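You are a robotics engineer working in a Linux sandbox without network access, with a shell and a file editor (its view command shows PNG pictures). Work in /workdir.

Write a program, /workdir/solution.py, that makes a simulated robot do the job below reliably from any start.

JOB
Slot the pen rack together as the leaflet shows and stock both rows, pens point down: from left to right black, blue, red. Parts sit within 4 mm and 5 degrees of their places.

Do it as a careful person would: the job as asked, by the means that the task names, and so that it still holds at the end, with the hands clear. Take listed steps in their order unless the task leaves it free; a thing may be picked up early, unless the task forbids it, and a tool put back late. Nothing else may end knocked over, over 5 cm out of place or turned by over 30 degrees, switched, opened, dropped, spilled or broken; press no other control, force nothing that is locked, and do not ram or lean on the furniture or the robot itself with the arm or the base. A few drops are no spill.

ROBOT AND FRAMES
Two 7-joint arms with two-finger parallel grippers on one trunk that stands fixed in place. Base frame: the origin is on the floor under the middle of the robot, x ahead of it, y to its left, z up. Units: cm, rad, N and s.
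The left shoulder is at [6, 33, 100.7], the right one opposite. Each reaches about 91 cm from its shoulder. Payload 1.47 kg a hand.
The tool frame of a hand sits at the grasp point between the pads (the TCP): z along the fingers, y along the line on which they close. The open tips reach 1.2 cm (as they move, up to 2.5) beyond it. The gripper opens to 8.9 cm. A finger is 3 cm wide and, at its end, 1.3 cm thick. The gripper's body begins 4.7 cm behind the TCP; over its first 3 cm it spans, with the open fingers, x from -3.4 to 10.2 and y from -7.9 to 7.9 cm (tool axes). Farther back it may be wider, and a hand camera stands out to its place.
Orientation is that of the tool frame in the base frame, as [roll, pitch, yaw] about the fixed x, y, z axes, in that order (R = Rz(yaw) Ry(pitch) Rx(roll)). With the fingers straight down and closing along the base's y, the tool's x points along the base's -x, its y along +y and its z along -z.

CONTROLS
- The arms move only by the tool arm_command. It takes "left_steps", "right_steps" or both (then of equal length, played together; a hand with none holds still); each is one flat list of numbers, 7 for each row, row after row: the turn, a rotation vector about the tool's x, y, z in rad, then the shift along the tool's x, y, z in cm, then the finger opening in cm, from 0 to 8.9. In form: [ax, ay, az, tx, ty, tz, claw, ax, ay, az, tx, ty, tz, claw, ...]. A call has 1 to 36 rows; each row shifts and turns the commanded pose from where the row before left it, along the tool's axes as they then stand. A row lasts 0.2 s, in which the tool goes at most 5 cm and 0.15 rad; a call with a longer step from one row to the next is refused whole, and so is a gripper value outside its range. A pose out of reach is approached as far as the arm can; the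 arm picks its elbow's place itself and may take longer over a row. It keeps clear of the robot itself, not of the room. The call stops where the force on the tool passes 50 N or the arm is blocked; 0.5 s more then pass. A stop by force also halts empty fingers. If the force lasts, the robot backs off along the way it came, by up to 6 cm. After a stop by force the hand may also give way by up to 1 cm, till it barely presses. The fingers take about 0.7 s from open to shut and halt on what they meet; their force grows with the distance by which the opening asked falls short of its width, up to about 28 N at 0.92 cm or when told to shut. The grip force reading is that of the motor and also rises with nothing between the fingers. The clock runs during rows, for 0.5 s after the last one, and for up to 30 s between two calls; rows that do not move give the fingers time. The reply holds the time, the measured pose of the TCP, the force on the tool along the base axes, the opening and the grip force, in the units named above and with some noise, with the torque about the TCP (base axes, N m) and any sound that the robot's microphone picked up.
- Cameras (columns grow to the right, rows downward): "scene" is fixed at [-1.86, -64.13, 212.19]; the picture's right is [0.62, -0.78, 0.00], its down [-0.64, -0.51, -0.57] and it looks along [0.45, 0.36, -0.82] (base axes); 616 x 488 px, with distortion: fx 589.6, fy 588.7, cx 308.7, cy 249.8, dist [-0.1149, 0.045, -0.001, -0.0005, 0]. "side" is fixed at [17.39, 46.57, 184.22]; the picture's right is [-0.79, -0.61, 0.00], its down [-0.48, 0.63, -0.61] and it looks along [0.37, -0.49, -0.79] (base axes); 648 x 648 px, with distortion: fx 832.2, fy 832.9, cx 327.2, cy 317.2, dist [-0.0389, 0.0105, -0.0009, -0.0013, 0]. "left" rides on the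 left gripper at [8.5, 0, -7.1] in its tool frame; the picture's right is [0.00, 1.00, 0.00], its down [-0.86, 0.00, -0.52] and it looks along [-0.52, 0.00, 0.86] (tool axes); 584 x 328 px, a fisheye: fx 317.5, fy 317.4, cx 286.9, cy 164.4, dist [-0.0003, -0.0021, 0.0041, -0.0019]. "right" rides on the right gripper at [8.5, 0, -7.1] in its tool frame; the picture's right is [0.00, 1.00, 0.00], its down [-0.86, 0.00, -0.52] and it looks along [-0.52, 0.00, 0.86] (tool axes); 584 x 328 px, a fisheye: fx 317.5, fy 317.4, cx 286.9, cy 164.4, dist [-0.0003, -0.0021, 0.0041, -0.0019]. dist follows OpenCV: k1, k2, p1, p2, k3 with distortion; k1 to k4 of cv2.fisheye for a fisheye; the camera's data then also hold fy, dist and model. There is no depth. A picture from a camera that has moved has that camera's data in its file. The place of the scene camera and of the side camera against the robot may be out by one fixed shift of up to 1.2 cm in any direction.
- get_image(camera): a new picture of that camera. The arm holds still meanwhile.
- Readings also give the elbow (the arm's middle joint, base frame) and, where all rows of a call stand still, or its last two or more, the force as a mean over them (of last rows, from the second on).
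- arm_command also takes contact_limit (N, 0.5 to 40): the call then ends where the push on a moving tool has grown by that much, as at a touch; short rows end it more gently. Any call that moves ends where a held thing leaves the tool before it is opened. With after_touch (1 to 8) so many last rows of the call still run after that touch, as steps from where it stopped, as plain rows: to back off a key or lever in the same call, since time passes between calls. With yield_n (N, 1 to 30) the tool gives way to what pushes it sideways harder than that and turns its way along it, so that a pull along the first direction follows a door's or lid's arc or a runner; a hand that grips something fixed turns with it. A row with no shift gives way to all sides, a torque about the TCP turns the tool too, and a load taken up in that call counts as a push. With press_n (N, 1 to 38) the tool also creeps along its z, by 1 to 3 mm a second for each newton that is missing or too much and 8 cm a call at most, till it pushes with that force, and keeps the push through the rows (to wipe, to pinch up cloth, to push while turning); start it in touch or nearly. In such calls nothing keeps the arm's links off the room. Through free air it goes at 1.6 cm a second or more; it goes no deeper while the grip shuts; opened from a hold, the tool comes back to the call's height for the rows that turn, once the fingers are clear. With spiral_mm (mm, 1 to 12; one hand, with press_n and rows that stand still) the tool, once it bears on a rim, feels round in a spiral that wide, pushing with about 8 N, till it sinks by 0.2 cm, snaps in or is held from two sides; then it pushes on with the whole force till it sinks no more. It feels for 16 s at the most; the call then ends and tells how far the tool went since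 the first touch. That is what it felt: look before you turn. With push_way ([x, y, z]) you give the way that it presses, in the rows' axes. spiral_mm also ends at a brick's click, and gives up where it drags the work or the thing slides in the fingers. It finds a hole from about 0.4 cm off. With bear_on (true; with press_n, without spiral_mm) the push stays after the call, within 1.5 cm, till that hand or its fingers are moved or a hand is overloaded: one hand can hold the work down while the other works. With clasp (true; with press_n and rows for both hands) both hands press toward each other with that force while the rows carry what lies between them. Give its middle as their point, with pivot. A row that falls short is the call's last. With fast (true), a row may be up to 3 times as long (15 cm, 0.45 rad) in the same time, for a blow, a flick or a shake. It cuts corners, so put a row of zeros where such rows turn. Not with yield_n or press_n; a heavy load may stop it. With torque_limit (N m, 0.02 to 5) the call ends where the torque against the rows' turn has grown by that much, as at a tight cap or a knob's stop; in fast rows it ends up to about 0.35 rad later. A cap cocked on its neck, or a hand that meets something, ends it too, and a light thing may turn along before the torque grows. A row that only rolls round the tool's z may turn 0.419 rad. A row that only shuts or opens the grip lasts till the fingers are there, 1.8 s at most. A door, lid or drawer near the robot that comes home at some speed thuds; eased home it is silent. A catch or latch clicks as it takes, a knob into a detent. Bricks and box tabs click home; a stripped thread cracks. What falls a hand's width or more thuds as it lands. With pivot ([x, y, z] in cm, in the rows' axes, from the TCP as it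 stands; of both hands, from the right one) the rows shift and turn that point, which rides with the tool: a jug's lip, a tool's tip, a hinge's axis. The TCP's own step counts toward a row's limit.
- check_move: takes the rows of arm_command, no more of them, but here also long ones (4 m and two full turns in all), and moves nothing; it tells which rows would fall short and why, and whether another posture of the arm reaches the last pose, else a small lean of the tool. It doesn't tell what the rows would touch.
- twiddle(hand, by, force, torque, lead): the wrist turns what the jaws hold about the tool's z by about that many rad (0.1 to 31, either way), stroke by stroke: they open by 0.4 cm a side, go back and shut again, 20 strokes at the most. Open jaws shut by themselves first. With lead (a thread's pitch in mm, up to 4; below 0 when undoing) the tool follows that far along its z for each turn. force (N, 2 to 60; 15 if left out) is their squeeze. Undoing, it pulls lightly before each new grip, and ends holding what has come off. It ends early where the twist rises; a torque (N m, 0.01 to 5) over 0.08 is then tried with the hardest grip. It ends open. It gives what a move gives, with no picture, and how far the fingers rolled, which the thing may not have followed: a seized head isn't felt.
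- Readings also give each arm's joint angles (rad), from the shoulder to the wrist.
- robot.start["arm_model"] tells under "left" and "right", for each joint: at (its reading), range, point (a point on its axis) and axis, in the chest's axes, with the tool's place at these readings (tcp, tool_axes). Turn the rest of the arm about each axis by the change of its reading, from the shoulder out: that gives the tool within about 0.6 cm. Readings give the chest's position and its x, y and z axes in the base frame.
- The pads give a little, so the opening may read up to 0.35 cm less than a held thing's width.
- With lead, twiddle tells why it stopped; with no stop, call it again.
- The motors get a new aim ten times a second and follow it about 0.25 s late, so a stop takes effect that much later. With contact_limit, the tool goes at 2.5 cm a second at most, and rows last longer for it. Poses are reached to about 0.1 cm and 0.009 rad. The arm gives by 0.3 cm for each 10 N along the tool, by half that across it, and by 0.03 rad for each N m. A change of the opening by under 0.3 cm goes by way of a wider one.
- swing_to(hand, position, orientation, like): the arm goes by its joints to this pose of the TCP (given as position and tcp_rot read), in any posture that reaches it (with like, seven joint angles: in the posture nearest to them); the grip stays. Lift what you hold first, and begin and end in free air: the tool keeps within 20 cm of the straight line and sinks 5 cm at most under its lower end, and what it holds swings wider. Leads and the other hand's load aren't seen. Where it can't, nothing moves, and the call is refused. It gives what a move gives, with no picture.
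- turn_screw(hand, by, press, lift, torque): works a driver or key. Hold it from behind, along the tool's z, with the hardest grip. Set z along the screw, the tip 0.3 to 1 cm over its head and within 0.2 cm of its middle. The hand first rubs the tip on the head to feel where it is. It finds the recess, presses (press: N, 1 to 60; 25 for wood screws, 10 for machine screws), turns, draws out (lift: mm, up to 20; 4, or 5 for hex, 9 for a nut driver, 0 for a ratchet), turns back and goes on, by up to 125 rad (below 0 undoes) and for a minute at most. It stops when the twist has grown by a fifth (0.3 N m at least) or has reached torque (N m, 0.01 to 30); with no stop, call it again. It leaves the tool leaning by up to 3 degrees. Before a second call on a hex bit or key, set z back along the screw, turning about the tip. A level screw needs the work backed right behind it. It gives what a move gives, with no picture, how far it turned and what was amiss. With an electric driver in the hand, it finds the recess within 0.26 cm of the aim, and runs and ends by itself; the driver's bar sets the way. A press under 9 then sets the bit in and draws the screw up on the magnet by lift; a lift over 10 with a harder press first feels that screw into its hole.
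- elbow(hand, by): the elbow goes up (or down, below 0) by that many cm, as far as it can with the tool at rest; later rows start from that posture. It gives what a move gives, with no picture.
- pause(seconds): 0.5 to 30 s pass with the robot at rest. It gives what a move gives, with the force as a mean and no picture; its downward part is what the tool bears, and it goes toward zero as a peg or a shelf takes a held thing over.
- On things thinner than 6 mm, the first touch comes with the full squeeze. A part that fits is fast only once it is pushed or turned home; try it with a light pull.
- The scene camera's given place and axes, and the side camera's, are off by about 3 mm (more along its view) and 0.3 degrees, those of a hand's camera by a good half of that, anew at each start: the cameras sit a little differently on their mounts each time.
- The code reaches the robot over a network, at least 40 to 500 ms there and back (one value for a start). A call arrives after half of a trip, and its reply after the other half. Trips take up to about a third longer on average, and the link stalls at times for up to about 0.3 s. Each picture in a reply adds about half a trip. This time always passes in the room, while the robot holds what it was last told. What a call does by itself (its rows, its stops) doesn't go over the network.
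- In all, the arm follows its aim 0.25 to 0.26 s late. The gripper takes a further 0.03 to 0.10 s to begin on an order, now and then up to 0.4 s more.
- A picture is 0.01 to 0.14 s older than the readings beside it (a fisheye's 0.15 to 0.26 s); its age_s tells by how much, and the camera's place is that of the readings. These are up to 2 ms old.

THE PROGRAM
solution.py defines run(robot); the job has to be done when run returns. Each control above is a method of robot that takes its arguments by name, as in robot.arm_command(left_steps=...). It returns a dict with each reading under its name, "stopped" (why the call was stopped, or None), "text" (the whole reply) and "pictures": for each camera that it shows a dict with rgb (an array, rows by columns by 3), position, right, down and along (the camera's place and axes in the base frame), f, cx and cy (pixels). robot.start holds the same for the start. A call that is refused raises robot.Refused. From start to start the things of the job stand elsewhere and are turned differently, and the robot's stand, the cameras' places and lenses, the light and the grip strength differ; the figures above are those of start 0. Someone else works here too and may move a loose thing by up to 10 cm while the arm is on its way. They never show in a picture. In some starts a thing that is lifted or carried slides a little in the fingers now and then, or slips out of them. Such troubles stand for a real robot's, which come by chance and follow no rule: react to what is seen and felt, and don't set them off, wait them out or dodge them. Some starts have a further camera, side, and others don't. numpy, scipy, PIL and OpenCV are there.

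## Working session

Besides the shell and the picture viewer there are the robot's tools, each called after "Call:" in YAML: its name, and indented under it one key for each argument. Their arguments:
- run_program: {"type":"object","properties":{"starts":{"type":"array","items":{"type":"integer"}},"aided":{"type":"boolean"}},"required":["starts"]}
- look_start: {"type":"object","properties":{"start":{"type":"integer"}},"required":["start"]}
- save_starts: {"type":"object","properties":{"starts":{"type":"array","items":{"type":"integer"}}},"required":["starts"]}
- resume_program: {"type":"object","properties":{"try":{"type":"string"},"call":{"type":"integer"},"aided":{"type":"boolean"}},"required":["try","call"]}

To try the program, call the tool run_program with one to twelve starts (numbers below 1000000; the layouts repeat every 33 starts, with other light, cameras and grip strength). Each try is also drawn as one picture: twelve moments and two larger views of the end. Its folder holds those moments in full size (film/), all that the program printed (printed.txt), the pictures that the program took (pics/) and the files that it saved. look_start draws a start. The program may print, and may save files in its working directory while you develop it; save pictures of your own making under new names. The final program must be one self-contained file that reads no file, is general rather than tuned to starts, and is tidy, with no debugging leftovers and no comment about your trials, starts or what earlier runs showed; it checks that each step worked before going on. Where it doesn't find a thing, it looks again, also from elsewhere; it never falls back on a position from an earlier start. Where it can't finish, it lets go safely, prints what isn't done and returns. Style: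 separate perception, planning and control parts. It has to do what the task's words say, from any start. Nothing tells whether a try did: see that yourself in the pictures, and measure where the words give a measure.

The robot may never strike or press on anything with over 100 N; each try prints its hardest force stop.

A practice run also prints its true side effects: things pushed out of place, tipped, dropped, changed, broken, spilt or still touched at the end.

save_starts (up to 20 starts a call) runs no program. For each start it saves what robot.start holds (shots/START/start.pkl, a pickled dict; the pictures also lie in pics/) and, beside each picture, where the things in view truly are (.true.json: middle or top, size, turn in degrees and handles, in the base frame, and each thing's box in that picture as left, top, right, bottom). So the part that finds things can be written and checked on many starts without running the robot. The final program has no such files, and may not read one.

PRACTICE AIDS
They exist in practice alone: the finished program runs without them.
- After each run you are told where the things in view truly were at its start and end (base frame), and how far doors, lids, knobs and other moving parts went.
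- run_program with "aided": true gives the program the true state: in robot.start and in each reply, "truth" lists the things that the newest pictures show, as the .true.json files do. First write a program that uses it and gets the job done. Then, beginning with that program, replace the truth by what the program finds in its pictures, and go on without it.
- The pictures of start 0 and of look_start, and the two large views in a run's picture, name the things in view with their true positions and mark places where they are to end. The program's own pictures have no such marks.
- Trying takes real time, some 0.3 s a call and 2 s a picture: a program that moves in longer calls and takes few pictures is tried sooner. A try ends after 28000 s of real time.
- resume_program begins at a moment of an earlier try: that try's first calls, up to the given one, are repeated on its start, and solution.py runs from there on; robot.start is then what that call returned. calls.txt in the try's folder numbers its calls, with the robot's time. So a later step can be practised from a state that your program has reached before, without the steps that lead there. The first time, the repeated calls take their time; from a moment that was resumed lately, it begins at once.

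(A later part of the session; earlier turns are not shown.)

```bash
cd /workdir && cat src/35_find.py src/38_scene.py src/40_body.py
```

```text
# ======================================================================
# Perception: finding the things on the table
# ======================================================================

TABLE_Z = 74.0
WORK_AREA = ((42.0, 108.0), (-56.0, 64.0))
CELL = 0.5

# How far a guess of a pose may be out: shifts in cm and turns in rad.
STANDING = np.array([1.0, 1.0, 0.03, 0.002, 0.002, 0.12])        # a thing on the table
UNMOVED = np.array([0.15, 0.15, 0.03, 0.002, 0.002, 0.015])      # the same, if nobody has touched it
IN_HAND = np.array([0.4, 0.04, 0.4, 0.006, 0.1, 0.006])          # between the pads, in the tool's axes
SLOTTED = {SIDE: np.array([0.15, 0.15, 0.05, 0.05, 0.004, 0.015]), HEADER: np.array([0.15, 0.2, 0.05, 0.004, 0.05, 0.015]),
           PLATE: np.array([0.3, 0.3, 0.05, 0.01, 0.02, 0.02]), PEN: np.array([0.2, 0.2, 0.1, 0.04, 0.04, 1e-4])}
LEANING = {SIDE: np.eye(6)[3], HEADER: np.eye(6)[4]}             # the turn by which a panel leans in its slot
UNSEATED = np.array([0, 0, 0.25, 0.01, 0.01, 0])                 # more, where a part may not have gone home


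def plan_grid(height):
    xs, ys = (np.arange(low, high, CELL) for low, high in WORK_AREA)
    return np.stack(np.meshgrid(xs, ys, [height], indexing="ij"), -1)[:, :, 0]


def plan_maps(views, colour, height, others):
    """Two maps of the level plane at a height: how much it looks like the colour, and whether it does in all views."""
    grid = plan_grid(height)
    total, count, always = np.zeros(grid.shape[:2]), np.zeros(grid.shape[:2]), np.ones(grid.shape[:2])
    for view in views:
        seen = view.sees(grid.reshape(-1, 3), others).reshape(grid.shape[:2])
        labels = label(view.colours(view.project(grid)))
        total += seen * (labels[..., LABELS[colour]] - labels[..., LABELS["table"]] * (colour != "table"))
        count += seen
        always = np.where(seen, np.minimum(always, labels[..., LABELS[colour]]), always)
    return (total / np.maximum(count, 1)).astype(np.float32), np.where(count > 0, always, 0.2).astype(np.float32)


def spot(views, others, colour, depth, width, height, count, yaws=range(-90, 90, 4), open_back=False):
    """Likely places, best first, of a level rectangle of one colour with something else around it."""
    grid, (alike, always) = plan_grid(height), plan_maps(views, colour, height, others)
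    span = int((math.hypot(depth, width) / 2 + 2.5) / CELL)
    offsets = np.stack(np.meshgrid(*[np.arange(-span, span + 1) * CELL] * 2, [0], indexing="ij"), -1)[:, :, 0]
    scores = []
    for yaw in yaws:
        local = offsets @ spin(Z, yaw)[:3, :3]
        outside = np.maximum(abs(local[..., 0]) - depth / 2, abs(local[..., 1]) - width / 2)
        inside = np.clip(0.5 - outside / CELL, 0, 1).astype(np.float32)
        ring = ((outside > 0.3) & (outside < 1.8) & ~(open_back & (local[..., 0] > depth / 2))).astype(np.float32)
        scores.append(cv2.filter2D(alike, -1, inside / inside.sum()) - 1.5 * cv2.filter2D(always, -1, ring / ring.sum()))
    best, which, places = np.max(scores, 0), np.argmax(scores, 0), []
    while len(places) < count and best.max() > 0.15:
        at = np.unravel_index(best.argmax(), best.shape)
        places.append(shift(grid[at][0], grid[at][1], TABLE_Z) @ spin(Z, yaws[which[at]]))
        best[np.linalg.norm(grid - grid[at], axis=2) < 3.0] = -np.inf
    return places


def upright(frame, height=TABLE_Z):
    return shift(frame[0, 3], frame[1, 3], height) @ spin(Z, heading(frame[:3, 0]))


def find_stand(shape, contents, views, others):
    """The base, the panel holder or the pen block; contents is the room that what stands in it may fill."""
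    depth, width, height = 2 * shape.boxes.halves[0]
    guesses = spot(views, others, shape.colour, depth, width, TABLE_Z + height, 2)
    if shape is BASE:
        guesses = [guess @ spin(Z, yaw) for guess in guesses for yaw in (0, 90, 180, 270)]
    return best_of(Fit(shape, guess, views, STANDING, Boxes.joined([others, contents.placed(guess)]), reaches=(8, 4, 2.5, 2))
                   for guess in guesses)


def find_plates(views, others, heights=(REST_HEIGHT,)):
    """Fits of a hole plate lying level, best first, each at another place."""
    fits = [Fit(PLATE, moved(guess, (height + SHEET / 2) * Z), views, STANDING, others, reaches=(7, 4, 2.5, 2))
            for height in heights for guess in spot(views, others, "white", PLATE_WIDTH, PLATE_LENGTH, TABLE_Z + height + SHEET, 6)]
    return distinct(fits, 3.0)


def find_leaflet(views, others):
    """Rough pose of the leaflet, from the pale strip where it meets the table."""
    places = spot(views, others, "white", 4.0, 42.0, TABLE_Z, 1, range(-46, 47, 2), open_back=True)
    return places[0] @ shift(-2.0, 0, 0) if places else None


def distinct(fits, distance):
    kept = []
    for fit in sorted(fits, key=lambda fit: -fit.support):
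        if all(gap_between(fit.frame, other.frame)[0] > distance for other in kept):
            kept.append(fit)
    return kept


def find_panels(holder, views, others):
    """For each slot of the holder, the shape and fit of the panel that suits it best."""
    found = [None] * len(HOLDER_SLOTS)
    for _ in range(2):
        for index, slot in enumerate(HOLDER_SLOTS):
            hiding = Boxes.joined([others] + [entry[0].boxes.placed(entry[1].frame) for at, entry in enumerate(found)
                                              if entry and at != index and entry[1].support > 0.45])
            options = [(shape, holder @ slot @ spin(Z, yaw)) for shape, yaw in ((SIDE, 90), (SIDE, -90), (HEADER, 0))]
            found[index] = max(((shape, Fit(shape, guess, views, SLOTTED[shape], hiding, start=lean * LEANING[shape]))
                                for shape, guess in options for lean in (-0.05, 0.0, 0.05)), key=lambda entry: entry[1].evidence)
    return found


def print_faces_front(header, views, others):
    """Whether the blue band shows on the front of the header (1), on its back (-1) or is not seen (0)."""
    votes = 0.0
    for side in (-1, 1):
        band = apply(header, [(side * 0.3, y, z) for y in np.arange(-7.5, 7.6, 0.5) for z in (10.0, 10.6, 11.2)])
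        for view in views:
            seen = view.sees(band, Boxes.joined([others, HEADER.boxes.placed(header)]))
            if seen.any():
                red, _, blue = view.colours(view.project(band[seen])[None])[0].T
                votes -= side * ((blue > 1.4 * red).sum() - 0.15 * seen.sum())
    return int(np.sign(votes)) if abs(votes) > 5 else 0


def pen_colour(pen, views, others):
    """Colour of the barrel of a pen at this pose, or None if no pen shows there."""
    barrel = apply(pen, np.arange(8.0, 12.1, 0.2)[:, None] * Z)
    votes = dict.fromkeys(COLOURS + (None,), 0.0)
    for view in views:
        broadside = np.linalg.norm(np.cross(unit(view.pose[:3, 3] - barrel[-1]), pen[:3, 2]))
        seen = view.sees(barrel, others) & (broadside > 0.2)
        for red, green, blue in view.colours(view.project(barrel[seen])[None])[0] + 8 if seen.any() else ():
            dark = max(red, green, blue) < 65
            colour = "red" if red > 1.75 * green else "blue" if blue > 1.3 * max(red, green) else "black" if dark else None
            votes[colour] += broadside * (1.0 if colour else 0.5)
    return max(votes, key=votes.get) if sum(votes.values()) >= 2 else None


# ======================================================================
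# Perception: what stands where
# ======================================================================

# The table, and the room to either side in front of it, where shop furniture may stand.
FURNITURE = Boxes.spanning((40, 125, -90, 110, TABLE_Z - 10, TABLE_Z - 0.5), (-10, 46, 52, 120, 0, 101), (-10, 40, -120, -75, 0, 101))
NAMES = {BASE: "base", HOLDER: "panel holder", PEN_BLOCK: "pen block", LEAFLET: "leaflet",
         SIDE: "side panel", PLATE: "hole plate", HEADER: "header", PEN: "pen"}
SEEN = 0.45                                  # share of a thing's edges that must show for it to count as there


class Thing:
    """A part or a stand: its pose, the stand that carries it, and the seat that it has been put in."""

    def __init__(self, shape, frame, carrier=None):
        self.shape, self.frame, self.carrier, self.name = shape, frame, carrier, NAMES[shape]
        self.seat = self.colour = None

    @property
    def boxes(self):
        return self.shape.boxes.placed(self.frame)


class Scene:
    """Everything on the table, as last seen."""

    def __init__(self):
        self.things, self.stands, self.views = [], {}, []

    @property
    def base(self):
        return self.stands[BASE]

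    def add(self, shape, frame, carrier=None):
        self.things.append(Thing(shape, frame, carrier))
        return self.things[-1]

    def boxes(self, *without):
        return Boxes.joined(thing.boxes for thing in self.things if thing not in without)

    def loose(self, shape):
        return [thing for thing in self.things if thing.shape is shape and thing.seat is None]

    def carried_by(self, stand):
        return [thing for thing in self.things if thing.carrier is stand]

    def part_in(self, seat):
        return next((thing for thing in self.things if thing.seat is seat), None)

    def relocate(self, thing, frame):
        """Give a thing a new pose; what it carries goes along."""
        change = frame @ inverse(thing.frame)
        for other in self.things:
            if other is thing or other.carrier is thing:
                other.frame = change @ other.frame

    def survey(self, views, held):
        """Find all things anew in pictures from above; only the held ones and those in the rack are remembered."""
        self.views = views
        seated = [thing for thing in self.things if thing.seat is not None]
        self.things = held + seated
        in_rack = Boxes.joined(thing.boxes.placed(inverse(self.base.frame)) for thing in seated)
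        self.find_stand(BASE, in_rack, views, seated)
        for shape, room in ((HOLDER, HOLDER_ROOM), (PEN_BLOCK, BLOCK_ROOM)):
            self.take_stock(self.find_stand(shape, room, views), views)
        leaflet = find_leaflet(views, self.boxes())
        if leaflet is None:
            raise Trouble("the leaflet is not to be seen")
        self.add(LEAFLET, leaflet)
        for fit in find_plates(views, self.boxes(), (REST_HEIGHT, 0.0))[:2]:
            note('plate', rpy(fit.frame), fit.hits, fit.counts, round(fit.support, 2))
            if fit.support > 0.6:
                self.add(PLATE, fit.frame)

    def find_stand(self, shape, contents, views, carried=()):
        fit = find_stand(shape, contents, views, self.boxes(*carried))
        if fit is not None and not self.stands:           # the first find also shows how the cameras sit
            fit = Fit(shape, fit.frame, views, STANDING, reaches=(4, 2.5, 2), free=list({view.camera: 0 for view in views}))
        note('stand', NAMES[shape], fit and (rpy(fit.frame), fit.hits, fit.counts, round(fit.support, 2)))
        if fit is None or fit.support < SEEN:
            raise Trouble(f"the {NAMES[shape]} is not to be seen")
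        stand = self.stands.setdefault(shape, Thing(shape, fit.frame))
        self.things.append(stand)
        self.relocate(stand, fit.frame)
        return stand

    def take_stock(self, stand, views):
        """Find anew what stands in the panel holder or in the pen block."""
        self.things = [thing for thing in self.things if thing.carrier is not stand]
        (self.find_panels if stand.shape is HOLDER else self.find_pens)(stand, views)

    def find_panels(self, holder, views):
        for shape, fit in find_panels(holder.frame, views, self.boxes()):
            note('slot', NAMES[shape], rpy(fit.frame), fit.hits, fit.counts, round(fit.support, 2))
            if fit.support > SEEN:
                self.add(shape, fit.frame, holder)

    def find_pens(self, block, views):
        pens = [self.add(PEN, block.frame @ hole, block) for hole in BLOCK_HOLES]
        for pen in pens:
            fit = search_fit(PEN, pen.frame, views, SLOTTED[PEN], self.boxes(pen), enough=0.5)
            pen.frame, pen.colour = fit.frame, pen_colour(fit.frame, views, self.boxes(pen))
            note('pen', pen.colour, rpy(fit.frame), fit.hits, fit.counts, round(fit.support, 2))
            if pen.colour is None and fit.support < SEEN:
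                self.things.remove(pen)

    def measure(self, thing, views, slack=0.0, needed=True):
        """Bring the pose of a thing at rest up to date. If it is not there, that is trouble."""
        others = self.boxes(thing)
        if thing.carrier is None:
            guess = upright(thing.frame, TABLE_Z if thing.shape in self.stands else thing.frame[2, 3])
            fit = Fit(thing.shape, guess, views, UNMOVED, others)
            if fit.support < 0.7:
                wider = search_fit(thing.shape, guess, views, STANDING, others)
                fit = wider if wider.evidence > fit.evidence + 12 else fit
        else:
            fit = search_fit(thing.shape, thing.frame, views, SLOTTED[thing.shape] + slack, others)
        note('measure', thing.name, rpy(fit.frame), 'd', tw(inverse(thing.frame) @ fit.frame), fit.hits, fit.counts, round(fit.support, 2))
        if fit.counts.sum() < (20 if thing.shape is PEN else 50) and not needed:
            return
        if fit.support < SEEN:
            raise Trouble(f"the {thing.name} is not where it was")
        self.relocate(thing, fit.frame)

    def mouth(self, seat):
        """The seat in the world, shifted and turned to where the parts that guide the way into it really stand."""
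        target, guides = self.base.frame @ seat.frame, [self.part_in(guide) for guide in seat.guides]
        if not guides:
            return target
        points = [(seat.frame[0, 3], guide.frame[1, 3] if guide.shape is SIDE else seat.frame[1, 3], seat.frame[2, 3] + seat.entry / 2)
                  for guide in seat.guides]
        misses = np.array([apply(inverse(self.base.frame) @ part.frame @ inverse(guide.frame), point) - point
                           for part, guide, point in zip(guides, seat.guides, points)])
        yaw = math.degrees((misses[-1, 0] - misses[0, 0]) / (2 * GROOVE_Y))
        note('mouth', misses[:, :2].ravel(), round(yaw, 2))
        return target @ shift(*misses.mean(0)[:2]) @ spin(Z, yaw)

    def misfit(self, part, seat):
        """The part's pose in the axes of the seat, as a shift in cm and a turn in degrees."""
        errors = [as_twist(inverse(self.base.frame @ seat.frame) @ part.frame @ spin(Z, angle)) for angle in SPINS[part.shape]]
        error = min(errors, key=lambda error: abs(error[5]))
        return error[:3], np.degrees(error[3:]) * [1, 1, part.shape is not PEN]

    def bare_places(self):
        """Poses at which a plate could lie on the bare table."""
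        bare, grid = plan_maps(self.views, "table", TABLE_Z, self.boxes())[1] > 0.3, plan_grid(TABLE_Z + SHEET / 2)
        points = np.array(list(itertools.product(np.arange(-4, 4.1, 1.0), np.arange(-11, 11.1, 1.0), [0])))
        places = np.array([shift(*at) @ spin(Z, yaw) for at in grid[::5, ::5].reshape(-1, 3) for yaw in range(-45, 46, 15)])
        cells = np.round((points @ places[:, :3, :3].transpose(0, 2, 1) + places[:, None, :3, 3] - grid[0, 0])[..., :2] / CELL).astype(int)
        inside = ((cells >= 0) & (cells < bare.shape)).all((1, 2))
        places = places[inside][bare[cells[inside, :, 0], cells[inside, :, 1]].all(1)]
        return places[self.boxes().gaps(places, PLATE.boxes.halves[0]) > 2.0]


# ======================================================================
# Planning: the robot's own body
# ======================================================================

UPPER_ARM, FOREARM, FOREARM_KINK = 29.77, 35.12, math.radians(12.75)
WRIST_BACK, WRIST_ASIDE = 24.7, 7.6          # from the TCP back along the tool, then aside to the wrist
CAMERA = pose(Rotation.from_matrix([[0, -0.8563, -0.5165], [1, 0, 0], [0, -0.5165, 0.8563]]).as_matrix(), (8.5, 0, -7.1))
WIDE_OPEN, FINGER = 8.9, 1.21                # widest opening, thickness of a fingertip


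def fingertip(gap):
    """How far the tips reach beyond the TCP at an opening."""
    return float(np.interp(gap, [0, 2, 4.5, 6.5, WIDE_OPEN], [2.44, 2.5, 2.34, 1.98, 1.24]))


def finger_boxes(gap):
    tip, face = fingertip(gap), gap / 2
    steps = ((FINGER, 0.0, 3.3), (2.4, 3.3, 4.6), (3.4, 4.6, 7.5))
    return Boxes.spanning(*[(-1.5, 1.5, side * face, side * (face + thickness), tip - back, tip - front)
                            for thickness, front, back in steps for side in (1, -1)])


PALM = Boxes.spanning((-3.7, 3.7, -5.2, 5.2, -15, -4.7),         # housing
                      (-1.3, 1.3, -8.0, 8.0, -11, -4.0),         # knuckles
                      (3.7, 10.9, -1.4, 1.4, -16, -6.3),         # camera on its stalk
                      (-6.6, -3.7, -2.0, 2.0, -14.5, -7.7),      # motor
                      (-4.4, 4.4, -4.4, 4.4, -30, -15))          # last link


class Posture:
    """How an arm stands, elbow up, for each of a stack of tool poses."""

    def __init__(self, shoulder, poses):
        axis = poses[:, :3, 2]
        corner = poses[:, :3, 3] - WRIST_BACK * axis
        forearm = unit(corner - shoulder)
        for _ in range(7):
            aside = unit(forearm - dot(forearm, axis) * axis)
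            wrist = corner - WRIST_ASIDE * aside
            span = np.linalg.norm(wrist - shoulder, axis=1, keepdims=True)
            out = (wrist - shoulder) / span
            up = unit(Z - out[:, 2:] * out)
            drop = np.arccos(np.clip((FOREARM ** 2 + span ** 2 - UPPER_ARM ** 2) / (2 * FOREARM * span), -1, 1)) + FOREARM_KINK
            forearm, above = np.cos(drop) * out - np.sin(drop) * up, np.sin(drop) * out + np.cos(drop) * up
        bend = unit(axis - dot(axis, forearm) * forearm)
        self.spare = UPPER_ARM + FOREARM - span[:, 0]
        self.twist = np.arctan2(dot(np.cross(-above, bend), forearm), dot(-above, bend))[:, 0]
        self.flex = np.arccos(np.clip(dot(forearm, axis), -1, 1))[:, 0]
        self.roll = np.arctan2(dot(aside, poses[:, :3, 1]), dot(aside, poses[:, :3, 0]))[:, 0]
        self.frames = np.stack([frames_from(aside, axis, (corner + wrist) / 2), frames_from(above, forearm, wrist - 17 * forearm)], 1)
        self.halves = np.array([(8.0, 6.0, 4.8), (5.0, 6.0, 17.0)])

    def feasible(self, spare=0.6):
        """Within reach, and with the wrist's joints well inside their ranges."""
        return ((self.spare > spare) & (self.spare < 40) & (self.flex > 0.3) & (self.flex < 2.6)
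                & (abs(self.twist) < 2.0) & (abs(self.roll) < 2.75))


class Body:
    """One arm with its hand and whatever the hand carries, as boxes."""

    def __init__(self, shoulder, gap, load=None, margin=0.0):
        self.shoulder = shoulder
        self.hand = Boxes.joined([finger_boxes(gap).grown(margin), PALM.grown(0.3)] + ([] if load is None else [load]))

    def boxes(self, tool):
        posture = Posture(self.shoulder, tool[None])
        return Boxes.joined([self.hand.placed(tool), Boxes(posture.frames[0], posture.halves)])

    def assess(self, poses, obstacles, spare=0.6):
        """Room around the body and reach to spare at each pose; the room is -inf where the arm cannot go."""
        poses = np.reshape(poses, (-1, 4, 4))
        posture = Posture(self.shoulder, poses)
        fine = posture.feasible(spare)
        room = np.full(len(poses), -np.inf)
        room[fine] = np.minimum(obstacles.gaps(poses[fine, None] @ self.hand.frames, self.hand.halves).min(1),
                                obstacles.gaps(posture.frames[fine], posture.halves + 0.7).min(1))
        return room, posture.spare
```

```bash
cd /workdir && cat src/45_plan.py src/50_control.py
```

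```text
# ======================================================================
# Planning: routes, viewpoints and grasps
# ======================================================================

def plan_route(body, start, goal, obstacles):
    """Corner poses of a way from start to goal, with as much room as can be had."""
    nodes = [start, goal]
    for end in (start, goal):
        inward = unit((body.shoulder - end[:3, 3]) * [1, 1, 0])
        for up, back in itertools.product((3, 7, 12, 18), (0, 4, 10)):
            nodes.append(moved(end, up * Z + back * inward))
        for height, back, swivel in itertools.product((97, 106), (0, 8), (-110, -55, 0, 55, 110)):
            place = end[:3, 3] + back * inward
            lean = spin(np.cross(Z, inward), 15)
            nodes.append(shift(place[0], place[1], height) @ lean @ hand_pose((0, 0, 0), heading(-inward) + swivel))
    for share, height in itertools.product((0.3, 0.5, 0.7), (95, 100, 106)):
        for end in (start, goal, line(start, goal, 1e3, 90)[1]):
            nodes.append(moved(end, np.append((start * (1 - share) + goal * share)[:2, 3], height) - end[:3, 3]))
    nodes = np.array(nodes)
    rooms = body.assess(nodes, obstacles, 0.1)[0]
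    distances = np.linalg.norm(nodes[:, None, :3, 3] - nodes[None, :, :3, 3], axis=2)
    angles = np.degrees(np.arccos(np.clip((np.einsum("aij,bij->ab", nodes[:, :3, :3], nodes[:, :3, :3]) - 1) / 2, -1, 1)))
    rolls = Posture(body.shoulder, nodes).roll
    direct = (angles < 150) & (abs(rolls - rolls[:, None]) < 2.6)      # not round the wrist's end stop
    checked = {}

    def leg_is_free(a, b, margin):
        if (a, b) not in checked:
            poses = line(nodes[a], nodes[b], 1.0, 4.0)
            allowed = np.full(len(poses), np.inf)      # near its ends the way may be as tight as they are
            for end in (0, 1):
                away = np.linalg.norm(poses[:, :3, 3] - nodes[end, :3, 3], axis=1)
                allowed = np.minimum(allowed, max(rooms[end], -0.5) - 0.1 + 0.2 * np.maximum(away - 3, 0))
            checked[a, b] = body.assess(poses, obstacles, 0.1)[0], allowed
        room, allowed = checked[a, b]
        return (room >= np.minimum(margin, allowed)).all()

    for margin in (3.0, 1.8, 0.8):
        usable = (rooms >= min(margin, max(0.0, rooms[:2].min()))) | (np.arange(len(nodes)) < 2)
        costs = np.where(usable & usable[:, None] & direct, np.hypot(distances, 0.3 * angles) + 6, 0)
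        for _ in range(250):
            before, path = dijkstra(costs, indices=0, return_predecessors=True)[1], [1]
            while before[path[0]] >= 0:
                path.insert(0, before[path[0]])
            if path[0] != 0:
                break
            blocked = next((leg for leg in zip(path, path[1:]) if not leg_is_free(*sorted(leg), margin)), None)
            if blocked is None:
                return list(nodes[path[1:]])
            costs[blocked], costs[blocked[::-1]] = 0, 0
    raise Trouble("no free way for the arm")


def view_information(view, shape, frame, others, with_mount):
    """What a picture from a view would tell about the thing's pose, and about the camera's mount."""
    outline = Outline(view, shape, frame, others, stride=3)
    world, _, slopes = outline.linearise(frame)
    rows = np.hstack([twist_slopes(world, slopes, frame)] + [-twist_slopes(world, slopes, view.pose)] * with_mount)
    return 3 * rows.T @ (rows * outline.weight[:, None]) / PIXEL_NOISE ** 2


def plan_viewpoints(body, camera, tool, targets, obstacles, count=1, with_mount=False, nearest=15.0, lowest=91.0):
    """Tool poses from which the hand's camera learns most about the targets.

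    A target is a shape, its pose, the information had so far and the boxes that may hide it.
    """
    random, size = np.random.default_rng(1), 6000
    centre = np.mean([shape.boxes.placed(frame).frames[:, :3, 3].mean(0) for shape, frame, _, _ in targets], 0)
    outward = unit(random.normal(size=(size, 3)))
    outward[:, 2] = 0.3 + abs(outward[:, 2])
    eyes = centre + unit(outward) * random.uniform(nearest, nearest + 18, (size, 1))
    along = unit(unit(centre - eyes) + 0.13 * random.normal(size=(size, 3)))
    tools = frames_from(unit(np.cross(along, random.normal(size=(size, 3)))), along, eyes) @ inverse(CAMERA)
    posture = Posture(body.shoulder, tools)
    easy = posture.feasible(2.0) & (abs(posture.roll) < 2.3) & (abs(posture.twist) < 1.6)
    tools = tools[easy & (tools[:, 2, 2] < -0.25) & (tools[:, 2, 3] > lowest)][:900]
    tools = tools[body.assess(tools, obstacles)[0] > 2.0][:130]
    if not len(tools):
        raise Trouble("no place to look from")
    gains = [[view_information(View(camera, option @ CAMERA, body.hand.placed(option)), shape, frame, others, with_mount)
              for shape, frame, _, others in targets] for option in tools]
    known, chosen = [information for _, _, information, _ in targets], []
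    for _ in range(count):
        travel = np.array([gap_between(tool, option) for option in tools]) @ [0.015, 0.006]
        best = int(np.argmax(np.linalg.slogdet(np.add(gains, known))[1].sum(1) - travel))
        tool, known = tools[best], np.add(known, gains[best])
        chosen.append(tool)
    return chosen


class Grasp:
    """A tool pose in a thing's axes, the opening on the way in, the width held, and how awkward it is.

    The pinch is the point, in the tool's axes, about which the thing could swivel between the pads.
    """

    def __init__(self, tool, opening, width, cost, pinch=(0, 0, 1.2)):
        self.tool, self.opening, self.width, self.cost, self.pinch = tool, opening, width, cost, shift(*pinch)


def sheet_grasps(shape, spots, azimuths, tilts):
    """Pinches of an upright panel from above that keep the palm clear of it."""
    grasps = [Grasp(hand_pose(spot, azimuth, tilt), 2.4, SHEET, cost + abs(tilt) / 80)
              for (spot, cost), azimuth, tilt in itertools.product(spots, azimuths, tilts)]
    return [grasp for grasp in grasps if shape.boxes.gaps(grasp.tool @ PALM.frames, PALM.halves).min() > 0.45]


def plate_grasps():
    """Pinches of a level plate with the lower corners of the fingertips, from hole to hole or from a hole to an end."""
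    near, far, end = COLUMN_Y[0] - HOLE / 2, COLUMN_Y[0] + HOLE / 2, PLATE_LENGTH / 2
    spans = [(-near, near, 0.0), (HOLE / 2, near, 0.3), (far, end, 0.6), (HOLE / 2, end, 0.5)]
    grasps = []
    for (low, high, cost), side, azimuth, tilt in itertools.product(spans, (1, -1), (0, 180), np.arange(17.5, 58, 2.5)):
        width, sine, cosine = high - low, math.sin(math.radians(tilt)), math.cos(math.radians(tilt))
        chord = min(HOLE - 0.16, 0.45 / (sine * cosine))             # of the corner, where it enters the hole
        corner = (shift(0, side * (low + high) / 2, SHEET / 2 - chord * sine * cosine) @ spin(Z, azimuth)
                  @ shift(chord * (sine * sine - 0.5), 0, 0) @ hand_pose((0, 0, 0), 0, tilt))
        tip = fingertip(width)
        grasps.append(Grasp(corner @ shift(1.5, 0, -tip), width + HOLE - FINGER, width, cost + abs(tilt - 32) / 50, (-1.3, 0, tip - 0.2)))
    return grasps


GRASPS = {
    SIDE: sheet_grasps(SIDE, [((x, 0, z), (z - 8.3) / 3 + abs(x - 1.2) / 4) for x in (0.6, 1.2) for z in (8.3, 8.8, 9.3)],
                       (0, 180), range(-35, 36, 5)),
    HEADER: sheet_grasps(HEADER, [((0, y, z), (z - 11.3) / 4 + abs(y) / 6) for y in np.arange(-4.5, 4.6, 1.5) for z in (11.3, 12, 12.7)],
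                         (90, -90), range(-45, 46, 5)),
    PLATE: plate_grasps(),
    PEN: [Grasp(hand_pose((0, 0, 11.5), 0, tilt) @ shift(0, 0, -1.0), 2.6, 1.0, abs(tilt - 15) / 100) for tilt in range(-40, 51, 5)],
}


def rate_strokes(shoulder, grasps, frames, rise, obstacles):
    """How well each grasp suits each of the frames, all along an upright stroke: grasps by frames."""
    ratings = np.zeros((len(grasps), len(frames)))
    strokes = np.array([[moved(frame, up * Z) for up in np.linspace(0, rise, 2 + int(rise / 2.5))] for frame in frames])
    for opening in {grasp.opening for grasp in grasps}:
        chosen = [index for index, grasp in enumerate(grasps) if grasp.opening == opening]
        tools = np.array([strokes @ grasps[index].tool for index in chosen])
        room, spare = (values.reshape(tools.shape[:3]).min(2) for values in Body(shoulder, opening).assess(tools, obstacles))
        ratings[chosen] = np.where(room > 0.05, np.minimum(room, 1.2) + 0.2 * np.minimum(spare, 3), -np.inf)
    return ratings


class Transfer:
    """How one hand best takes a part from where it is to one of some goals, which lie at the foot of upright strokes."""

    def __init__(self, hand, part, rise, goals, drop, obstacles):
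        grasps, spins = GRASPS[part.shape], [spin(Z, angle) for angle in SPINS[part.shape]]
        starts = [part.frame @ turned for turned in (spins if part.shape is PEN else spins[:1])]
        goals = [goal @ turned for goal in goals for turned in spins]
        taking = rate_strokes(hand.shoulder, grasps, starts, rise, obstacles)
        usable = np.flatnonzero(np.isfinite(taking).any(1))
        placing = np.full((len(grasps), len(goals)), -np.inf)
        placing[usable] = rate_strokes(hand.shoulder, [grasps[index] for index in usable], goals, drop, obstacles)
        taking -= [0.003 * abs(wrap(heading(start[:3, 0]) - heading(start[:3, 3] - hand.shoulder))) for start in starts]
        ratings = (taking.max(1) + placing.max(1)) / 2 - [grasp.cost for grasp in grasps]
        best = int(ratings.argmax())
        self.hand, self.part, self.rise, self.grasp, self.rating = hand, part, rise, grasps[best], ratings[best]
        self.start, self.goal = starts[taking[best].argmax()], goals[placing[best].argmax()]


# ======================================================================
# Control: the hands
# ======================================================================

SHOULDERS = {"left": (6.0, 33.0, 0.0), "right": (6.0, -33.0, 0.0)}      # from the chest


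class Hand:
    """One arm: its latest readings, the pose last commanded, its camera and the thing it holds."""

    def __init__(self, robot, name):
        self.robot, self.name, self.other = robot, name, None
        self.side = 1 if name == "left" else -1
        self.shoulder = np.add(robot.start["chest position"], SHOULDERS[name])
        self.load = self.load_in_tool = self.grasp = None
        self.read(robot.start)
        self.aim, self.opening = self.tool, min(self.gap, WIDE_OPEN)
        picture = robot.start["pictures"][name]
        self.camera = Camera(picture)
        self.camera_offset = (self.tool @ CAMERA)[:3, 3] - picture["position"]      # pictures against readings

    def read(self, reply):
        self.tool = pose(Rotation.from_euler("xyz", reply[self.name + "_tcp_rot"]).as_matrix(), reply[self.name + "_position"])
        self.gap, self.force = reply[self.name + "_finger_gap"], np.array(reply[self.name + "_contact_force"])
        self.joints = np.array(reply[self.name + "_joint angles"])
        if self.load is not None:
            self.load.frame = self.tool @ self.load_in_tool

    def call(self, control, **arguments):
        try:
            reply = getattr(self.robot, control)(**arguments)
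        except self.robot.Refused as refusal:
            raise Trouble(f"the {self.name} arm refused a move: {refusal}") from None
        self.read(reply)
        self.other.read(reply)
        return reply

    def body(self, loaded=True):
        load = self.load.shape.boxes.placed(self.load_in_tool) if loaded and self.load is not None else None
        return Body(self.shoulder, self.gap, load)

    def boxes(self):
        return self.body().boxes(self.tool)

    def hold(self, thing):
        """Note where the held thing now is in the fingers."""
        self.load, self.load_in_tool = thing, inverse(self.tool) @ thing.frame

    def tool_for(self, frame):
        """The tool pose that puts the held thing at a pose."""
        return frame @ inverse(self.load_in_tool)

    def send(self, poses, **options):
        """Play one row to each pose; returns why the arm stopped early, or None."""
        for first in range(0, len(poses), 36):
            rows = []
            for target in poses[first:first + 36]:
                twist = as_twist(inverse(self.aim) @ target)
                rows += [*twist[3:], *twist[:3], self.opening]
                self.aim = target
            reply = self.call("arm_command", **{self.name + "_steps": [float(value) for value in rows]}, **options)
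            if reply["stopped"] or "press_n" in options or "yield_n" in options:
                self.aim = self.tool
            if self.load is not None and self.gap < self.grasp.width - 0.35:
                lost, self.load = self.load, None
                raise Trouble(f"the {lost.name} has left the {self.name} hand")
            if reply["stopped"]:
                return reply["stopped"]
        return None

    def through(self, corners, step, degrees=7.5, rests=1):
        """Row poses along straight legs through the corners, resting at each."""
        poses = [self.aim]
        for corner in corners:
            poses += list(line(poses[-1], corner, step, degrees)[1:]) + [corner] * rests
        return poses[1:]

    def go(self, *corners, step=3.0):
        """Move through free air and come to rest."""
        stopped = self.send(self.through(corners, step) + [corners[-1]])
        if stopped:
            raise Trouble(f"the {self.name} arm {stopped}")
        if gap_between(self.tool, self.aim)[0] > 0.9:
            self.aim = self.tool
            raise Trouble(f"the {self.name} arm fell short of its goal")

    def feel(self, *corners, limit=3.0, step=0.15):
        """Move slowly and stop at a touch; returns whether there was one."""
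        return bool(self.send(self.through(corners, step, 1.5, rests=0), contact_limit=limit))

    def settle(self, target, point, tolerance=0.04, tries=5):
        """Creep to a nearby pose until, by the readings, a point given in the tool's axes is over its place."""
        for _ in range(tries):
            self.go(target, step=0.6)
            miss, twist = apply(self.tool, point) - apply(target, point), as_twist(inverse(target) @ self.tool)[3:]
            askew = abs(twist) > 0.0055                                   # smaller turns are below the arm's step
            note('settle', miss, np.degrees(twist))
            if abs(miss[:2]).max() < tolerance and abs(miss[2]) < 3 * tolerance and not askew.any():
                break
            self.aim = moved(self.aim @ shift(*point) @ pose(turn(0.7 * twist * askew)) @ shift(*-np.array(point)), 0.7 * miss)

    def grip(self, opening):
        self.opening = opening
        self.send([self.aim])

    def swing(self, target):
        """Go to a pose by the joints, into the elbow-up posture."""
        posture, way = Posture(self.shoulder, target[None]), target[:3, 3] - self.shoulder
        like = [-self.side * math.atan2(way[1], way[0]), 0.3, 0.0, 1.6, -self.side * posture.twist[0], posture.flex[0],
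                self.side * posture.roll[0]]
        reply = self.call("swing_to", hand=self.name, position=target[:3, 3].tolist(), like=[float(angle) for angle in like],
                          orientation=Rotation.from_matrix(target[:3, :3]).as_euler("xyz").tolist())
        self.aim = self.tool if reply["stopped"] else target
        if reply["stopped"]:
            raise Trouble(f"the {self.name} arm {reply['stopped']}")

    def look(self):
        picture = self.robot.get_image(camera=self.name)["pictures"][self.name]
        blocked = Boxes.joined(Body(hand.shoulder, hand.gap, margin=0.1).boxes(hand.tool) for hand in (self, self.other))
        return View(self.camera, moved(camera_pose(picture), self.camera_offset), blocked, picture["rgb"])
```

```bash
cd /workdir && cat src/60_job.py dev/build.py dev/tail.py dev/load.py dev/replay.py dev/track.py
```

```text
# ======================================================================
# The job
# ======================================================================

RISE = {SIDE: 3.5, HEADER: 3.0, PLATE: 2.5, PEN: 6.0}        # the upright stroke that frees a part from its stand
PROBES = [(0, 0), (0, 0), (0, 0.05), (0, -0.05), (0.06, 0), (-0.06, 0), (0.04, 0.09), (-0.04, -0.09), (-0.09, 0.04), (0.09, -0.04)]


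class Job:
    def __init__(self, robot):
        self.hands = Hand(robot, "left"), Hand(robot, "right")
        self.hands[0].other, self.hands[1].other = self.hands[::-1]
        self.scene, self.calibrated = Scene(), False

    # -------------------------------------------------- getting about and looking

    def obstacles(self, hand):
        return Boxes.joined([FURNITURE, self.scene.boxes(hand.load, hand.other.load), hand.other.boxes().grown(1.5)])

    def travel(self, hand, goal):
        route = plan_route(hand.body(), hand.aim, goal, self.obstacles(hand))
        hand.go(*route, step=4.5 if hand.load is None else 2.5)
        note(hand.name[0], 'travel', len(route), rpy(hand.tool), 'q', hand.joints)

    def park(self, hand):
        home = hand_pose((50, hand.side * 32, 108), 0)
        if gap_between(hand.aim, home)[0] > 1.0:
            self.travel(hand, home)

    def wake(self):
        """Bring both hands from wherever they start to above the table."""
        for hand in self.hands:
            hand.opening = WIDE_OPEN
            above = moved(hand.aim, max(0, 111 - hand.aim[2, 3]) * Z)
            hand.go(above, pose(above[:3, :3], (50, hand.side * 30, 111)), step=4.5)
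            hand.swing(hand_pose((63, hand.side * 19, 108), 0, 25))

    def survey(self):
        views = []
        for hand in self.hands:
            for x, y, azimuth, tilt in ((63, 19, 0, 25), (68, 31, -25, 48)):
                self.travel(hand, hand_pose((x, hand.side * y, 108), hand.side * azimuth, tilt))
                views.append(hand.look())
        self.scene.survey(views, [hand.load for hand in self.hands if hand.load is not None])
        if not self.calibrated:
            self.calibrate()
        for stand in (self.scene.stands[HOLDER], self.scene.stands[PEN_BLOCK]):
            parts, hand = self.scene.carried_by(stand), self.nearest_hand(stand)
            if parts:
                self.park(hand.other)
                closer = views + self.inspect(hand, parts, 2)
                self.scene.measure(stand, closer)
                self.scene.take_stock(stand, closer)

    def nearest_hand(self, thing):
        return min(self.hands, key=lambda hand: np.linalg.norm(thing.frame[:3, 3] - hand.shoulder))

    def inspect(self, hand, things, count=1, with_mount=False, lowest=91.0):
        """Pictures from the places where the hand's camera learns most about the things."""
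        spread = np.concatenate([STANDING] + [MOUNT_SPREAD] * with_mount)
        other = hand.other.body(loaded=False).boxes(hand.other.tool)
        targets = [(thing.shape, thing.frame, np.diag(spread ** -2.0), Boxes.joined([self.scene.boxes(thing), other])) for thing in things]
        views = []
        for tool in plan_viewpoints(hand.body(), hand.camera, hand.aim, targets, self.obstacles(hand), count, with_mount, lowest=lowest):
            self.travel(hand, tool)
            views.append(hand.look())
        return views

    def calibrate(self):
        """Find how each hand's camera sits on its mount, from pictures of the base from all round."""
        base, views = self.scene.base, []
        for hand in self.hands:
            self.park(hand.other)
            views += self.inspect(hand, [base], 3, with_mount=True)
        fit = Fit(BASE, base.frame, views, STANDING, self.scene.boxes(base), free=[hand.camera for hand in self.hands])
        note('calib', rpy(fit.frame), fit.hits, fit.counts, [tw(hand.camera.error) for hand in self.hands])
        self.scene.relocate(base, fit.frame)
        self.calibrated = True

    # -------------------------------------------------- taking and putting down

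    def best_transfer(self, parts, goals, drop, extra=Boxes(), without=()):
        return max((Transfer(hand, part, RISE[part.shape], goals, drop,
                             Boxes.joined([FURNITURE, extra, self.scene.boxes(part, *without)]))
                    for part in parts for hand in self.hands), key=lambda transfer: transfer.rating)

    def pick(self, transfer):
        hand, part, grasp = transfer.hand, transfer.part, transfer.grasp
        note('pick', part.name, hand.name, round(transfer.rating, 2), rpy(grasp.tool), grasp.width)
        if transfer.rating == -np.inf:
            raise Trouble(f"no hand can take the {part.name} to its place")
        part.frame = transfer.start
        self.park(hand.other)
        views = self.inspect(hand, [part])
        self.scene.measure(part, views)
        hand.opening = grasp.opening
        self.travel(hand, moved(part.frame @ grasp.tool, (transfer.rise + 1.5 * (part.shape is SIDE)) * Z))
        self.scene.measure(part, views + [hand.look()])
        goal = part.frame @ grasp.tool
        if part.shape is PLATE:
            hand.settle(moved(goal, 0.8 * Z), grasp.pinch[:3, 3], 0.05)
        else:
            hand.settle(moved(goal, (hand.aim[2, 3] - goal[2, 3]) * Z), grasp.pinch[:3, 3], 0.12, 2)
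        hand.feel(goal, step=0.12 if part.shape is PLATE else 0.45)
        note('at', tw(inverse(goal) @ hand.tool))
        if hand.tool[2, 3] - goal[2, 3] > (0.25 if part.shape is PLATE else 0.5):
            raise Trouble(f"the fingers met something on the way to the {part.name}")
        hand.grip(0.0)
        note('gripped', hand.gap, hand.force, tw(inverse(goal) @ hand.tool))
        if abs(hand.gap - grasp.width) > 0.3:
            raise Trouble(f"the fingers did not close on the {part.name}")
        offset = as_twist(inverse(hand.tool @ grasp.pinch) @ goal @ grasp.pinch) * [1, 0, 1, 0, 1, 0]      # the pads centre the rest
        part.frame = hand.tool @ grasp.pinch @ as_frame(offset) @ inverse(grasp.tool @ grasp.pinch)
        part.carrier, hand.grasp = None, grasp
        hand.hold(part)
        hand.go(moved(hand.aim, transfer.rise * Z), step=0.8)

    def measure_load(self, hand, views):
        part = hand.load
        fit = search_fit(part.shape, part.frame, views, IN_HAND, self.scene.boxes(part), hand.tool @ hand.grasp.pinch, enough=0.7)
        note('load', part.name, 'd', tw(inverse(hand.tool @ hand.grasp.pinch) @ fit.frame @ inverse(part.frame) @ hand.tool @ hand.grasp.pinch), fit.hits, fit.counts, round(fit.support, 2))
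        if fit.support < SEEN:
            raise Trouble(f"the {part.name} does not show as it should in the {hand.name} hand")
        part.frame = fit.frame
        hand.hold(part)

    def release(self, hand):
        """Open the fingers and take them up and away."""
        part, hand.load = hand.load, None
        hand.grip(hand.grasp.opening)
        hand.go(moved(hand.aim, 0.8 * Z), step=0.2)
        hand.go(moved(hand.aim, (2.0 if part.shape is PLATE else 4.0) * Z), step=1.0)

    def stage(self, plate, later):
        """Lay a plate on the bare table, where it can still be reached among the obstacles that will stand later."""
        easy = [min(GRASPS[PLATE], key=lambda grasp: grasp.cost + (grasp.tool[0, 0] < 0))]
        places = self.scene.bare_places()
        places = places[np.argsort(np.linalg.norm(places[:, :3, 3] - self.scene.base.frame[:3, 3], axis=1))]
        transfers = []
        for hand in self.hands:
            good = places[rate_strokes(hand.shoulder, easy, places, RISE[PLATE], later)[0] > 1.0][:60:2]
            if len(good):
                transfers.append(Transfer(hand, plate, RISE[PLATE], good, RISE[PLATE], Boxes.joined([FURNITURE, self.scene.boxes(plate)])))
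        if not transfers:
            raise Trouble("there is no room to lay a plate down")
        transfer = max(transfers, key=lambda transfer: transfer.rating)
        self.pick(transfer)
        hand = transfer.hand
        self.travel(hand, hand.tool_for(moved(transfer.goal, RISE[PLATE] * Z)))
        self.measure_load(hand, [hand.look()])
        hand.feel(hand.tool_for(moved(transfer.goal, 0.7 * Z)), step=0.45)
        hand.feel(hand.tool_for(moved(transfer.goal, -0.3 * Z)), step=0.12)
        note('laid', rpy(plate.frame))
        plate.frame = upright(plate.frame, TABLE_Z + SHEET / 2)
        self.release(hand)
        self.scene.measure(plate, [hand.look()])

    def stage_plates(self):
        """Move the plates that the side panels would put out of reach."""
        base, sides = self.scene.base.frame, self.scene.loose(SIDE)
        standing = Boxes.joined(SIDE.boxes.placed(base @ seat.frame) for seat in SEATS if seat.shape is SIDE)
        seats = [seat for seat in SEATS if seat.shape is PLATE]
        for plate in sorted(self.scene.loose(PLATE), key=lambda plate: plate.frame[0, 3]):
            rating = min(self.best_transfer([plate], [base @ seat.frame], seat.entry + 1.0, standing, sides).rating for seat in seats)
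            note('later', rpy(plate.frame), round(rating, 2))
            if rating < 0.3:
                self.stage(plate, Boxes.joined([FURNITURE, standing, self.scene.boxes(plate, *sides)]))

    # -------------------------------------------------- putting parts in

    def measure_rack(self, hand, seat, helped):
        """Look at the held part and at the way into its seat, if helped then with both hands' cameras."""
        guides = [self.scene.part_in(guide) for guide in seat.guides]
        views = self.inspect(hand.other, [hand.load, self.scene.base] + guides, lowest=82.0) if helped else []
        views.append(hand.look())
        for thing in [self.scene.base] + guides:
            self.scene.measure(thing, views, needed=False)
        self.measure_load(hand, views)

    def insert(self, hand, seat, turned):
        """Lower the held part into its seat; where it meets a rim, lift it a little and try again close by."""
        part, height = hand.load, seat.entry
        for attempt, probe in enumerate(PROBES):
            if attempt % 4 == 0:
                self.measure_rack(hand, seat, helped=part.shape is not PEN or attempt > 0)
            mouth, home = self.scene.mouth(seat) @ shift(*probe) @ turned, self.scene.base.frame @ seat.frame @ turned
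            hand.settle(hand.tool_for(moved(mouth, (height + 0.3) * Z)), hand.load_in_tool[:3, 3], 0.1 if part.shape is PEN else 0.04)
            hand.feel(hand.tool_for(moved(mouth, (height - 0.5) * Z)), hand.tool_for(moved(home, -0.3 * Z)), step=0.3 if part.shape is PEN else 0.12)
            height = part.frame[2, 3] - home[2, 3]
            note('peck', attempt, tw(inverse(mouth) @ part.frame), hand.force)
            if height < 0.3:
                return
        raise Trouble(f"the {seat.name} does not go in")

    def fill(self, seat):
        parts = [part for part in self.scene.loose(seat.shape) if part.colour == seat.colour]
        if not parts:
            raise Trouble(f"no part for the {seat.name} is to be seen")
        home, hover = self.scene.base.frame @ seat.frame, seat.entry + 1.2
        transfer = self.best_transfer(parts, [home], hover)
        hand, part = transfer.hand, transfer.part
        self.pick(transfer)
        self.measure_load(hand, [hand.look()])
        self.travel(hand, hand.tool_for(moved(transfer.goal, hover * Z)))
        self.insert(hand, seat, inverse(home) @ transfer.goal)
        part.carrier, part.seat = self.scene.base, seat
        self.release(hand)
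        views = [each.look() for each in self.hands if each is hand or part.shape is not PEN]
        self.scene.measure(self.scene.base, views, needed=False)
        self.scene.measure(part, views, UNSEATED)
        note('SEATED', seat.name, *self.scene.misfit(part, seat))

    def work(self):
        self.wake()
        self.survey()
        self.stage_plates()
        for seat in SEATS:
            self.fill(seat)
        for hand in self.hands:
            self.park(hand)


def run(robot):
    Job(robot).work()
"""build.py [exp.py] [--replay RUN CALL] [--final]"""
import sys,glob
a=sys.argv[1:]; src=''.join(open(f).read() for f in sorted(glob.glob('/workdir/src/*.py')))
if '--final' in a: open('/workdir/solution.py','w').write(src.rstrip()+'\n'); sys.exit()
rep=()
if '--replay' in a: i=a.index('--replay'); rep=(f'/workdir/runs/{a[i+1]}/log.pkl',int(a[i+2])); a=a[:i]+a[i+3:]
out='/workdir/solution.py'
if '--out' in a: i=a.index('--out'); out=a[i+1]; a=a[:i]+a[i+2:]
open(out,'w').write(src+''.join(open(f).read()+'\n' for f in a)+f'REPLAY={rep!r}\n'+open('/workdir/dev/tail.py').read())
# ---------------------------------------------------------------- development harness
import pickle, time, sys, traceback, os
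np.set_printoptions(precision=2, suppress=True, linewidth=170)
class EndOfLog(BaseException): pass
class Recorder:
    def __init__(s, robot, replay=None, upto=0):
        s.robot=robot; s.Refused=robot.Refused if robot else type('Refused',(Exception,),{})
        s.old=pickle.load(open(replay,'rb'))[:upto+1] if replay else []
        s.start=s.old[0][2] if s.old else robot.start
        s.log=[('start',{},s.start)]; s.time=0; s.truth=s.start.get('truth')
    def __getattr__(s,n):
        def f(**k):
            i=len(s.log)
            if i<len(s.old):
                m,k0,o=s.old[i]
                if m!=n or k0.keys()!=k.keys(): raise EndOfLog(f'replay differs at {i}: {m} {list(k0)} vs {n} {list(k)}')
                if 'refused' in o: s.log.append((n,k,o)); raise s.Refused(o['refused'])
            else:
                if s.robot is None: raise EndOfLog('end')
                try: o=getattr(s.robot,n)(**k)
                except s.Refused as e:
                    s.log.append((n,k,{'refused':str(e)})); raise
            s.log.append((n,k,o)); s.time=o.get('time',s.time)
            if 'truth' in o: s.truth=o['truth']
            return o
        return f
REC=None
NOTES=None
def note(*a):
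    print(f'[{len(REC.log)-1} {REC.time:.0f}s]',*a,file=NOTES or sys.stdout,flush=True)
def rpy(F): return np.r_[F[:3,3],Rotation.from_matrix(F[:3,:3]).as_euler('xyz',degrees=True)]
def tw(F): t=as_twist(F); return np.r_[t[:3],np.degrees(t[3:])]
def extra(o): return ' | '.join(l for l in o['text'].split('\n') if not l.startswith(('left_','right_','time','chest','left joints','right joints')))[:400]
_call=Hand.call
def call(self,control,**k):
    o=_call(self,control,**k); opts={a:b for a,b in k.items() if not a.endswith('_steps') and control=='arm_command'}
    if opts or o.get('stopped') or extra(o) or VERBOSE: note(self.name[0],control[:5],opts,self.tool[:3,3],'F',self.force,'gap',self.gap,extra(o))
    return o
Hand.call=call
VERBOSE=False
_run=globals().get('main_run') or run
def run(robot,replay=REPLAY):
    global REC,NOTES
    if robot: NOTES=open('notes.txt','w')
    REC=Recorder(robot,*replay); t=time.process_time()
    try: _run(REC)
    except EndOfLog as e: print('ENDOFLOG',e)
    except Exception: traceback.print_exc(file=NOTES or sys.stdout); print(traceback.format_exc()[-300:])
    finally:
        note('cpu',round(time.process_time()-t))
        if robot: pickle.dump(REC.log,open('log.pkl','wb'))
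import pickle,json,glob,sys,time
for f in sorted(glob.glob('/workdir/src/*.py')): exec(compile(open(f).read(),f,'exec'))
def note(*a):
    if globals().get('DEBUG'): print(*a)
def rpy(F): return np.r_[F[:3,3],Rotation.from_matrix(F[:3,:3]).as_euler('xyz',degrees=True)]
def tw(F): t=as_twist(F); return np.r_[t[:3],np.degrees(t[3:])]
np.set_printoptions(precision=2,suppress=True,linewidth=170)
SH={'left':np.array([6,33,100.7]),'right':np.array([6,-33,100.7])}
def toolof(o,h): return pose(Rotation.from_euler('xyz',o[h+'_tcp_rot']).as_matrix(),o[h+'_position'])
def layout(n):
    T={}
    for f in glob.glob(f'/workdir/shots/{n}/pics/*.true.json'):
        for t in json.load(open(f))['things']:
            if 'yaw' in t: T[(t['name'],tuple(t['centre']))]=t
    g=lambda nm:sorted([t for t in T.values() if t['name']==nm],key=lambda t:t['centre'][0])
    F=lambda t,z,a:shift(t['centre'][0],t['centre'][1],z)@spin(Z,t['yaw']+a)
    L=dict(plates=[F(t,75.45,90) for t in g('hole plate')],header=F(g('header panel')[0],74.6,90),sides=[F(t,74.6,90) for t in g('side panel')],pens=[F(t,74.6,0) for t in g('click pen')])
    L['base']=[F(t,74,90) for t in g('pen rack base')]; L['block']=[F(t,74,90) for t in g('pen block')]
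    return L,T
def xya(F): return np.r_[F[:3,3],heading(F[:3,0])]
def logviews(run):
    l=pickle.load(open(f'/workdir/runs/{run}/log.pkl','rb')); out=[];last=l[0][2]; st=last
    cams={c:Camera(p) for c,p in st['pictures'].items()}
    off={h:(toolof(st,h)@CAMERA)[:3,3]-st['pictures'][h]['position'] for h in SH}
    for i,(n,k,o) in enumerate(l):
        if 'time' in o: last=o
        if n=='get_image':
            for c,p in o['pictures'].items():
                v=View(cams[c],moved(camera_pose(p),off.get(c,0)),Boxes.joined(Body(SH[h],last[h+'_finger_gap']).boxes(toolof(last,h)) for h in SH),p['rgb']); v.name=c; v.read=last; v.truth=o.get('truth'); v.call=i; out.append(v)
    return out,cams,l
def drawfit(fits,vi=0,scale=3,crop=True):
    v=fits[0].outlines[vi].view
    im=cv2.resize(np.clip(v.image[...,::-1],0,255).astype(np.uint8),None,fx=scale,fy=scale,interpolation=cv2.INTER_CUBIC); U=[]
    for f in fits:
        o=f.outlines[vi]; u=v.project(apply(f.frame,o.points)); U.append(u)
        for a,ok,m in zip(u,o.found,f.misses[vi]):
            cv2.circle(im,tuple(((a+.5)*scale-.5).round().astype(int)),1,(0,255,0) if ok and abs(m)<.9 else (0,0,255),-1)
    U=np.vstack(U)
    if crop and len(U):
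        a=np.maximum((U.min(0)-12)*scale,0).astype(int); b=((U.max(0)+12)*scale).astype(int); im=im[a[1]:b[1],a[0]:b[0]]
    return im
def sheet(ims,path,width=1900):
    x=y=h=0; pos=[]
    for im in ims:
        if x+im.shape[1]>width and x: x=0;y+=h;h=0
        pos.append((x,y)); x+=im.shape[1]+4; h=max(h,im.shape[0]+4)
    out=np.zeros((y+h,max(p[0]+im.shape[1] for p,im in zip(pos,ims)),3),np.uint8)
    for (x,y),im in zip(pos,ims): out[y:y+im.shape[0],x:x+im.shape[1]]=im
    cv2.imwrite(path,out)
def flatten(v,F,x0,x1,z0,z1,y,res=0.02,ax='xz'):
    a,b=np.meshgrid(np.arange(x0,x1,res),np.arange(z1,z0,-res)); c=0*a+y
    P=np.stack({'xz':[a,c,b],'yz':[c,a,b],'yx':[b,a,c]}[ax],-1)
    im=np.ascontiguousarray(np.clip(v.colours(v.project(apply(F,P)))[...,::-1],0,255).astype(np.uint8))
    for x in np.arange(np.ceil(x0),x1):
        cv2.putText(im,f'{x:.0f}',(int((x-x0)/res),12),0,.4,(0,255,255))
        for z in np.arange(np.ceil(z0),z1): cv2.circle(im,(int((x-x0)/res),int((z1-z)/res)),1,(0,255,255),-1)
    for z in np.arange(np.ceil(z0),z1): cv2.putText(im,f'{z:.0f}',(0,int((z1-z)/res)),0,.4,(0,255,255))
    return im
"""replay.py RUN [CALL]: run the current src on a logged try; FITS collects (call, name, fit) of every measure."""
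exec(open('/workdir/dev/load.py').read())
import os
FITS=[]; JOB=[]
def replay(runname,upto=10**6,quiet=False):
    global REPLAY,FITS
    REPLAY=(f'/workdir/runs/{runname}/log.pkl',upto); G=globals()
    if '_run' not in G:
        exec(open('/workdir/dev/tail.py').read(),G)
        sf,fs,ji=G['search_fit'],G['find_stand'],Job.__init__
        def keep(f):
            def g(shape,*a,**k):
                r=f(shape,*a,**k); FITS.append((len(REC.log)-1,NAMES[shape],r)); return r
            return g
        G['search_fit'],G['find_stand']=keep(sf),keep(fs)
        def init(s,r): JOB.append(s); ji(s,r)
        Job.__init__=init
    FITS.clear(); G['NOTES']=open(os.devnull,'w') if quiet else None
    G['run'](None,REPLAY)
def show(call,names=None,scale=2,crop=True):
    F=[f for c,n,f in FITS if c==call and (names is None or n in names) and f is not None]
    return [drawfit([f for f in F if f.outlines[i].view is F[0].outlines[i].view],i,scale,crop) for i in range(len(F[0].outlines))]
if __name__=='__main__': replay(sys.argv[1],*map(int,sys.argv[2:3]))
"""track.py RUN [name...]: when the true poses changed"""
import pickle,sys,numpy as np
l=pickle.load(open(f'/workdir/runs/{sys.argv[1]}/log.pkl','rb')); known={}
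for i,(n,k,o) in enumerate(l):
    if n not in('start','get_image'): continue
    for t in o.get('truth') or []:
        if 'yaw' not in t or (sys.argv[2:] and not any(a in t['name'] for a in sys.argv[2:])): continue
        key=(tuple(t['centre']),t['yaw'],t['tilt']); S=known.setdefault(t['name'],set())
        if key not in S and i>12: print(i,t['name'],*key)
        S.add(key)
```

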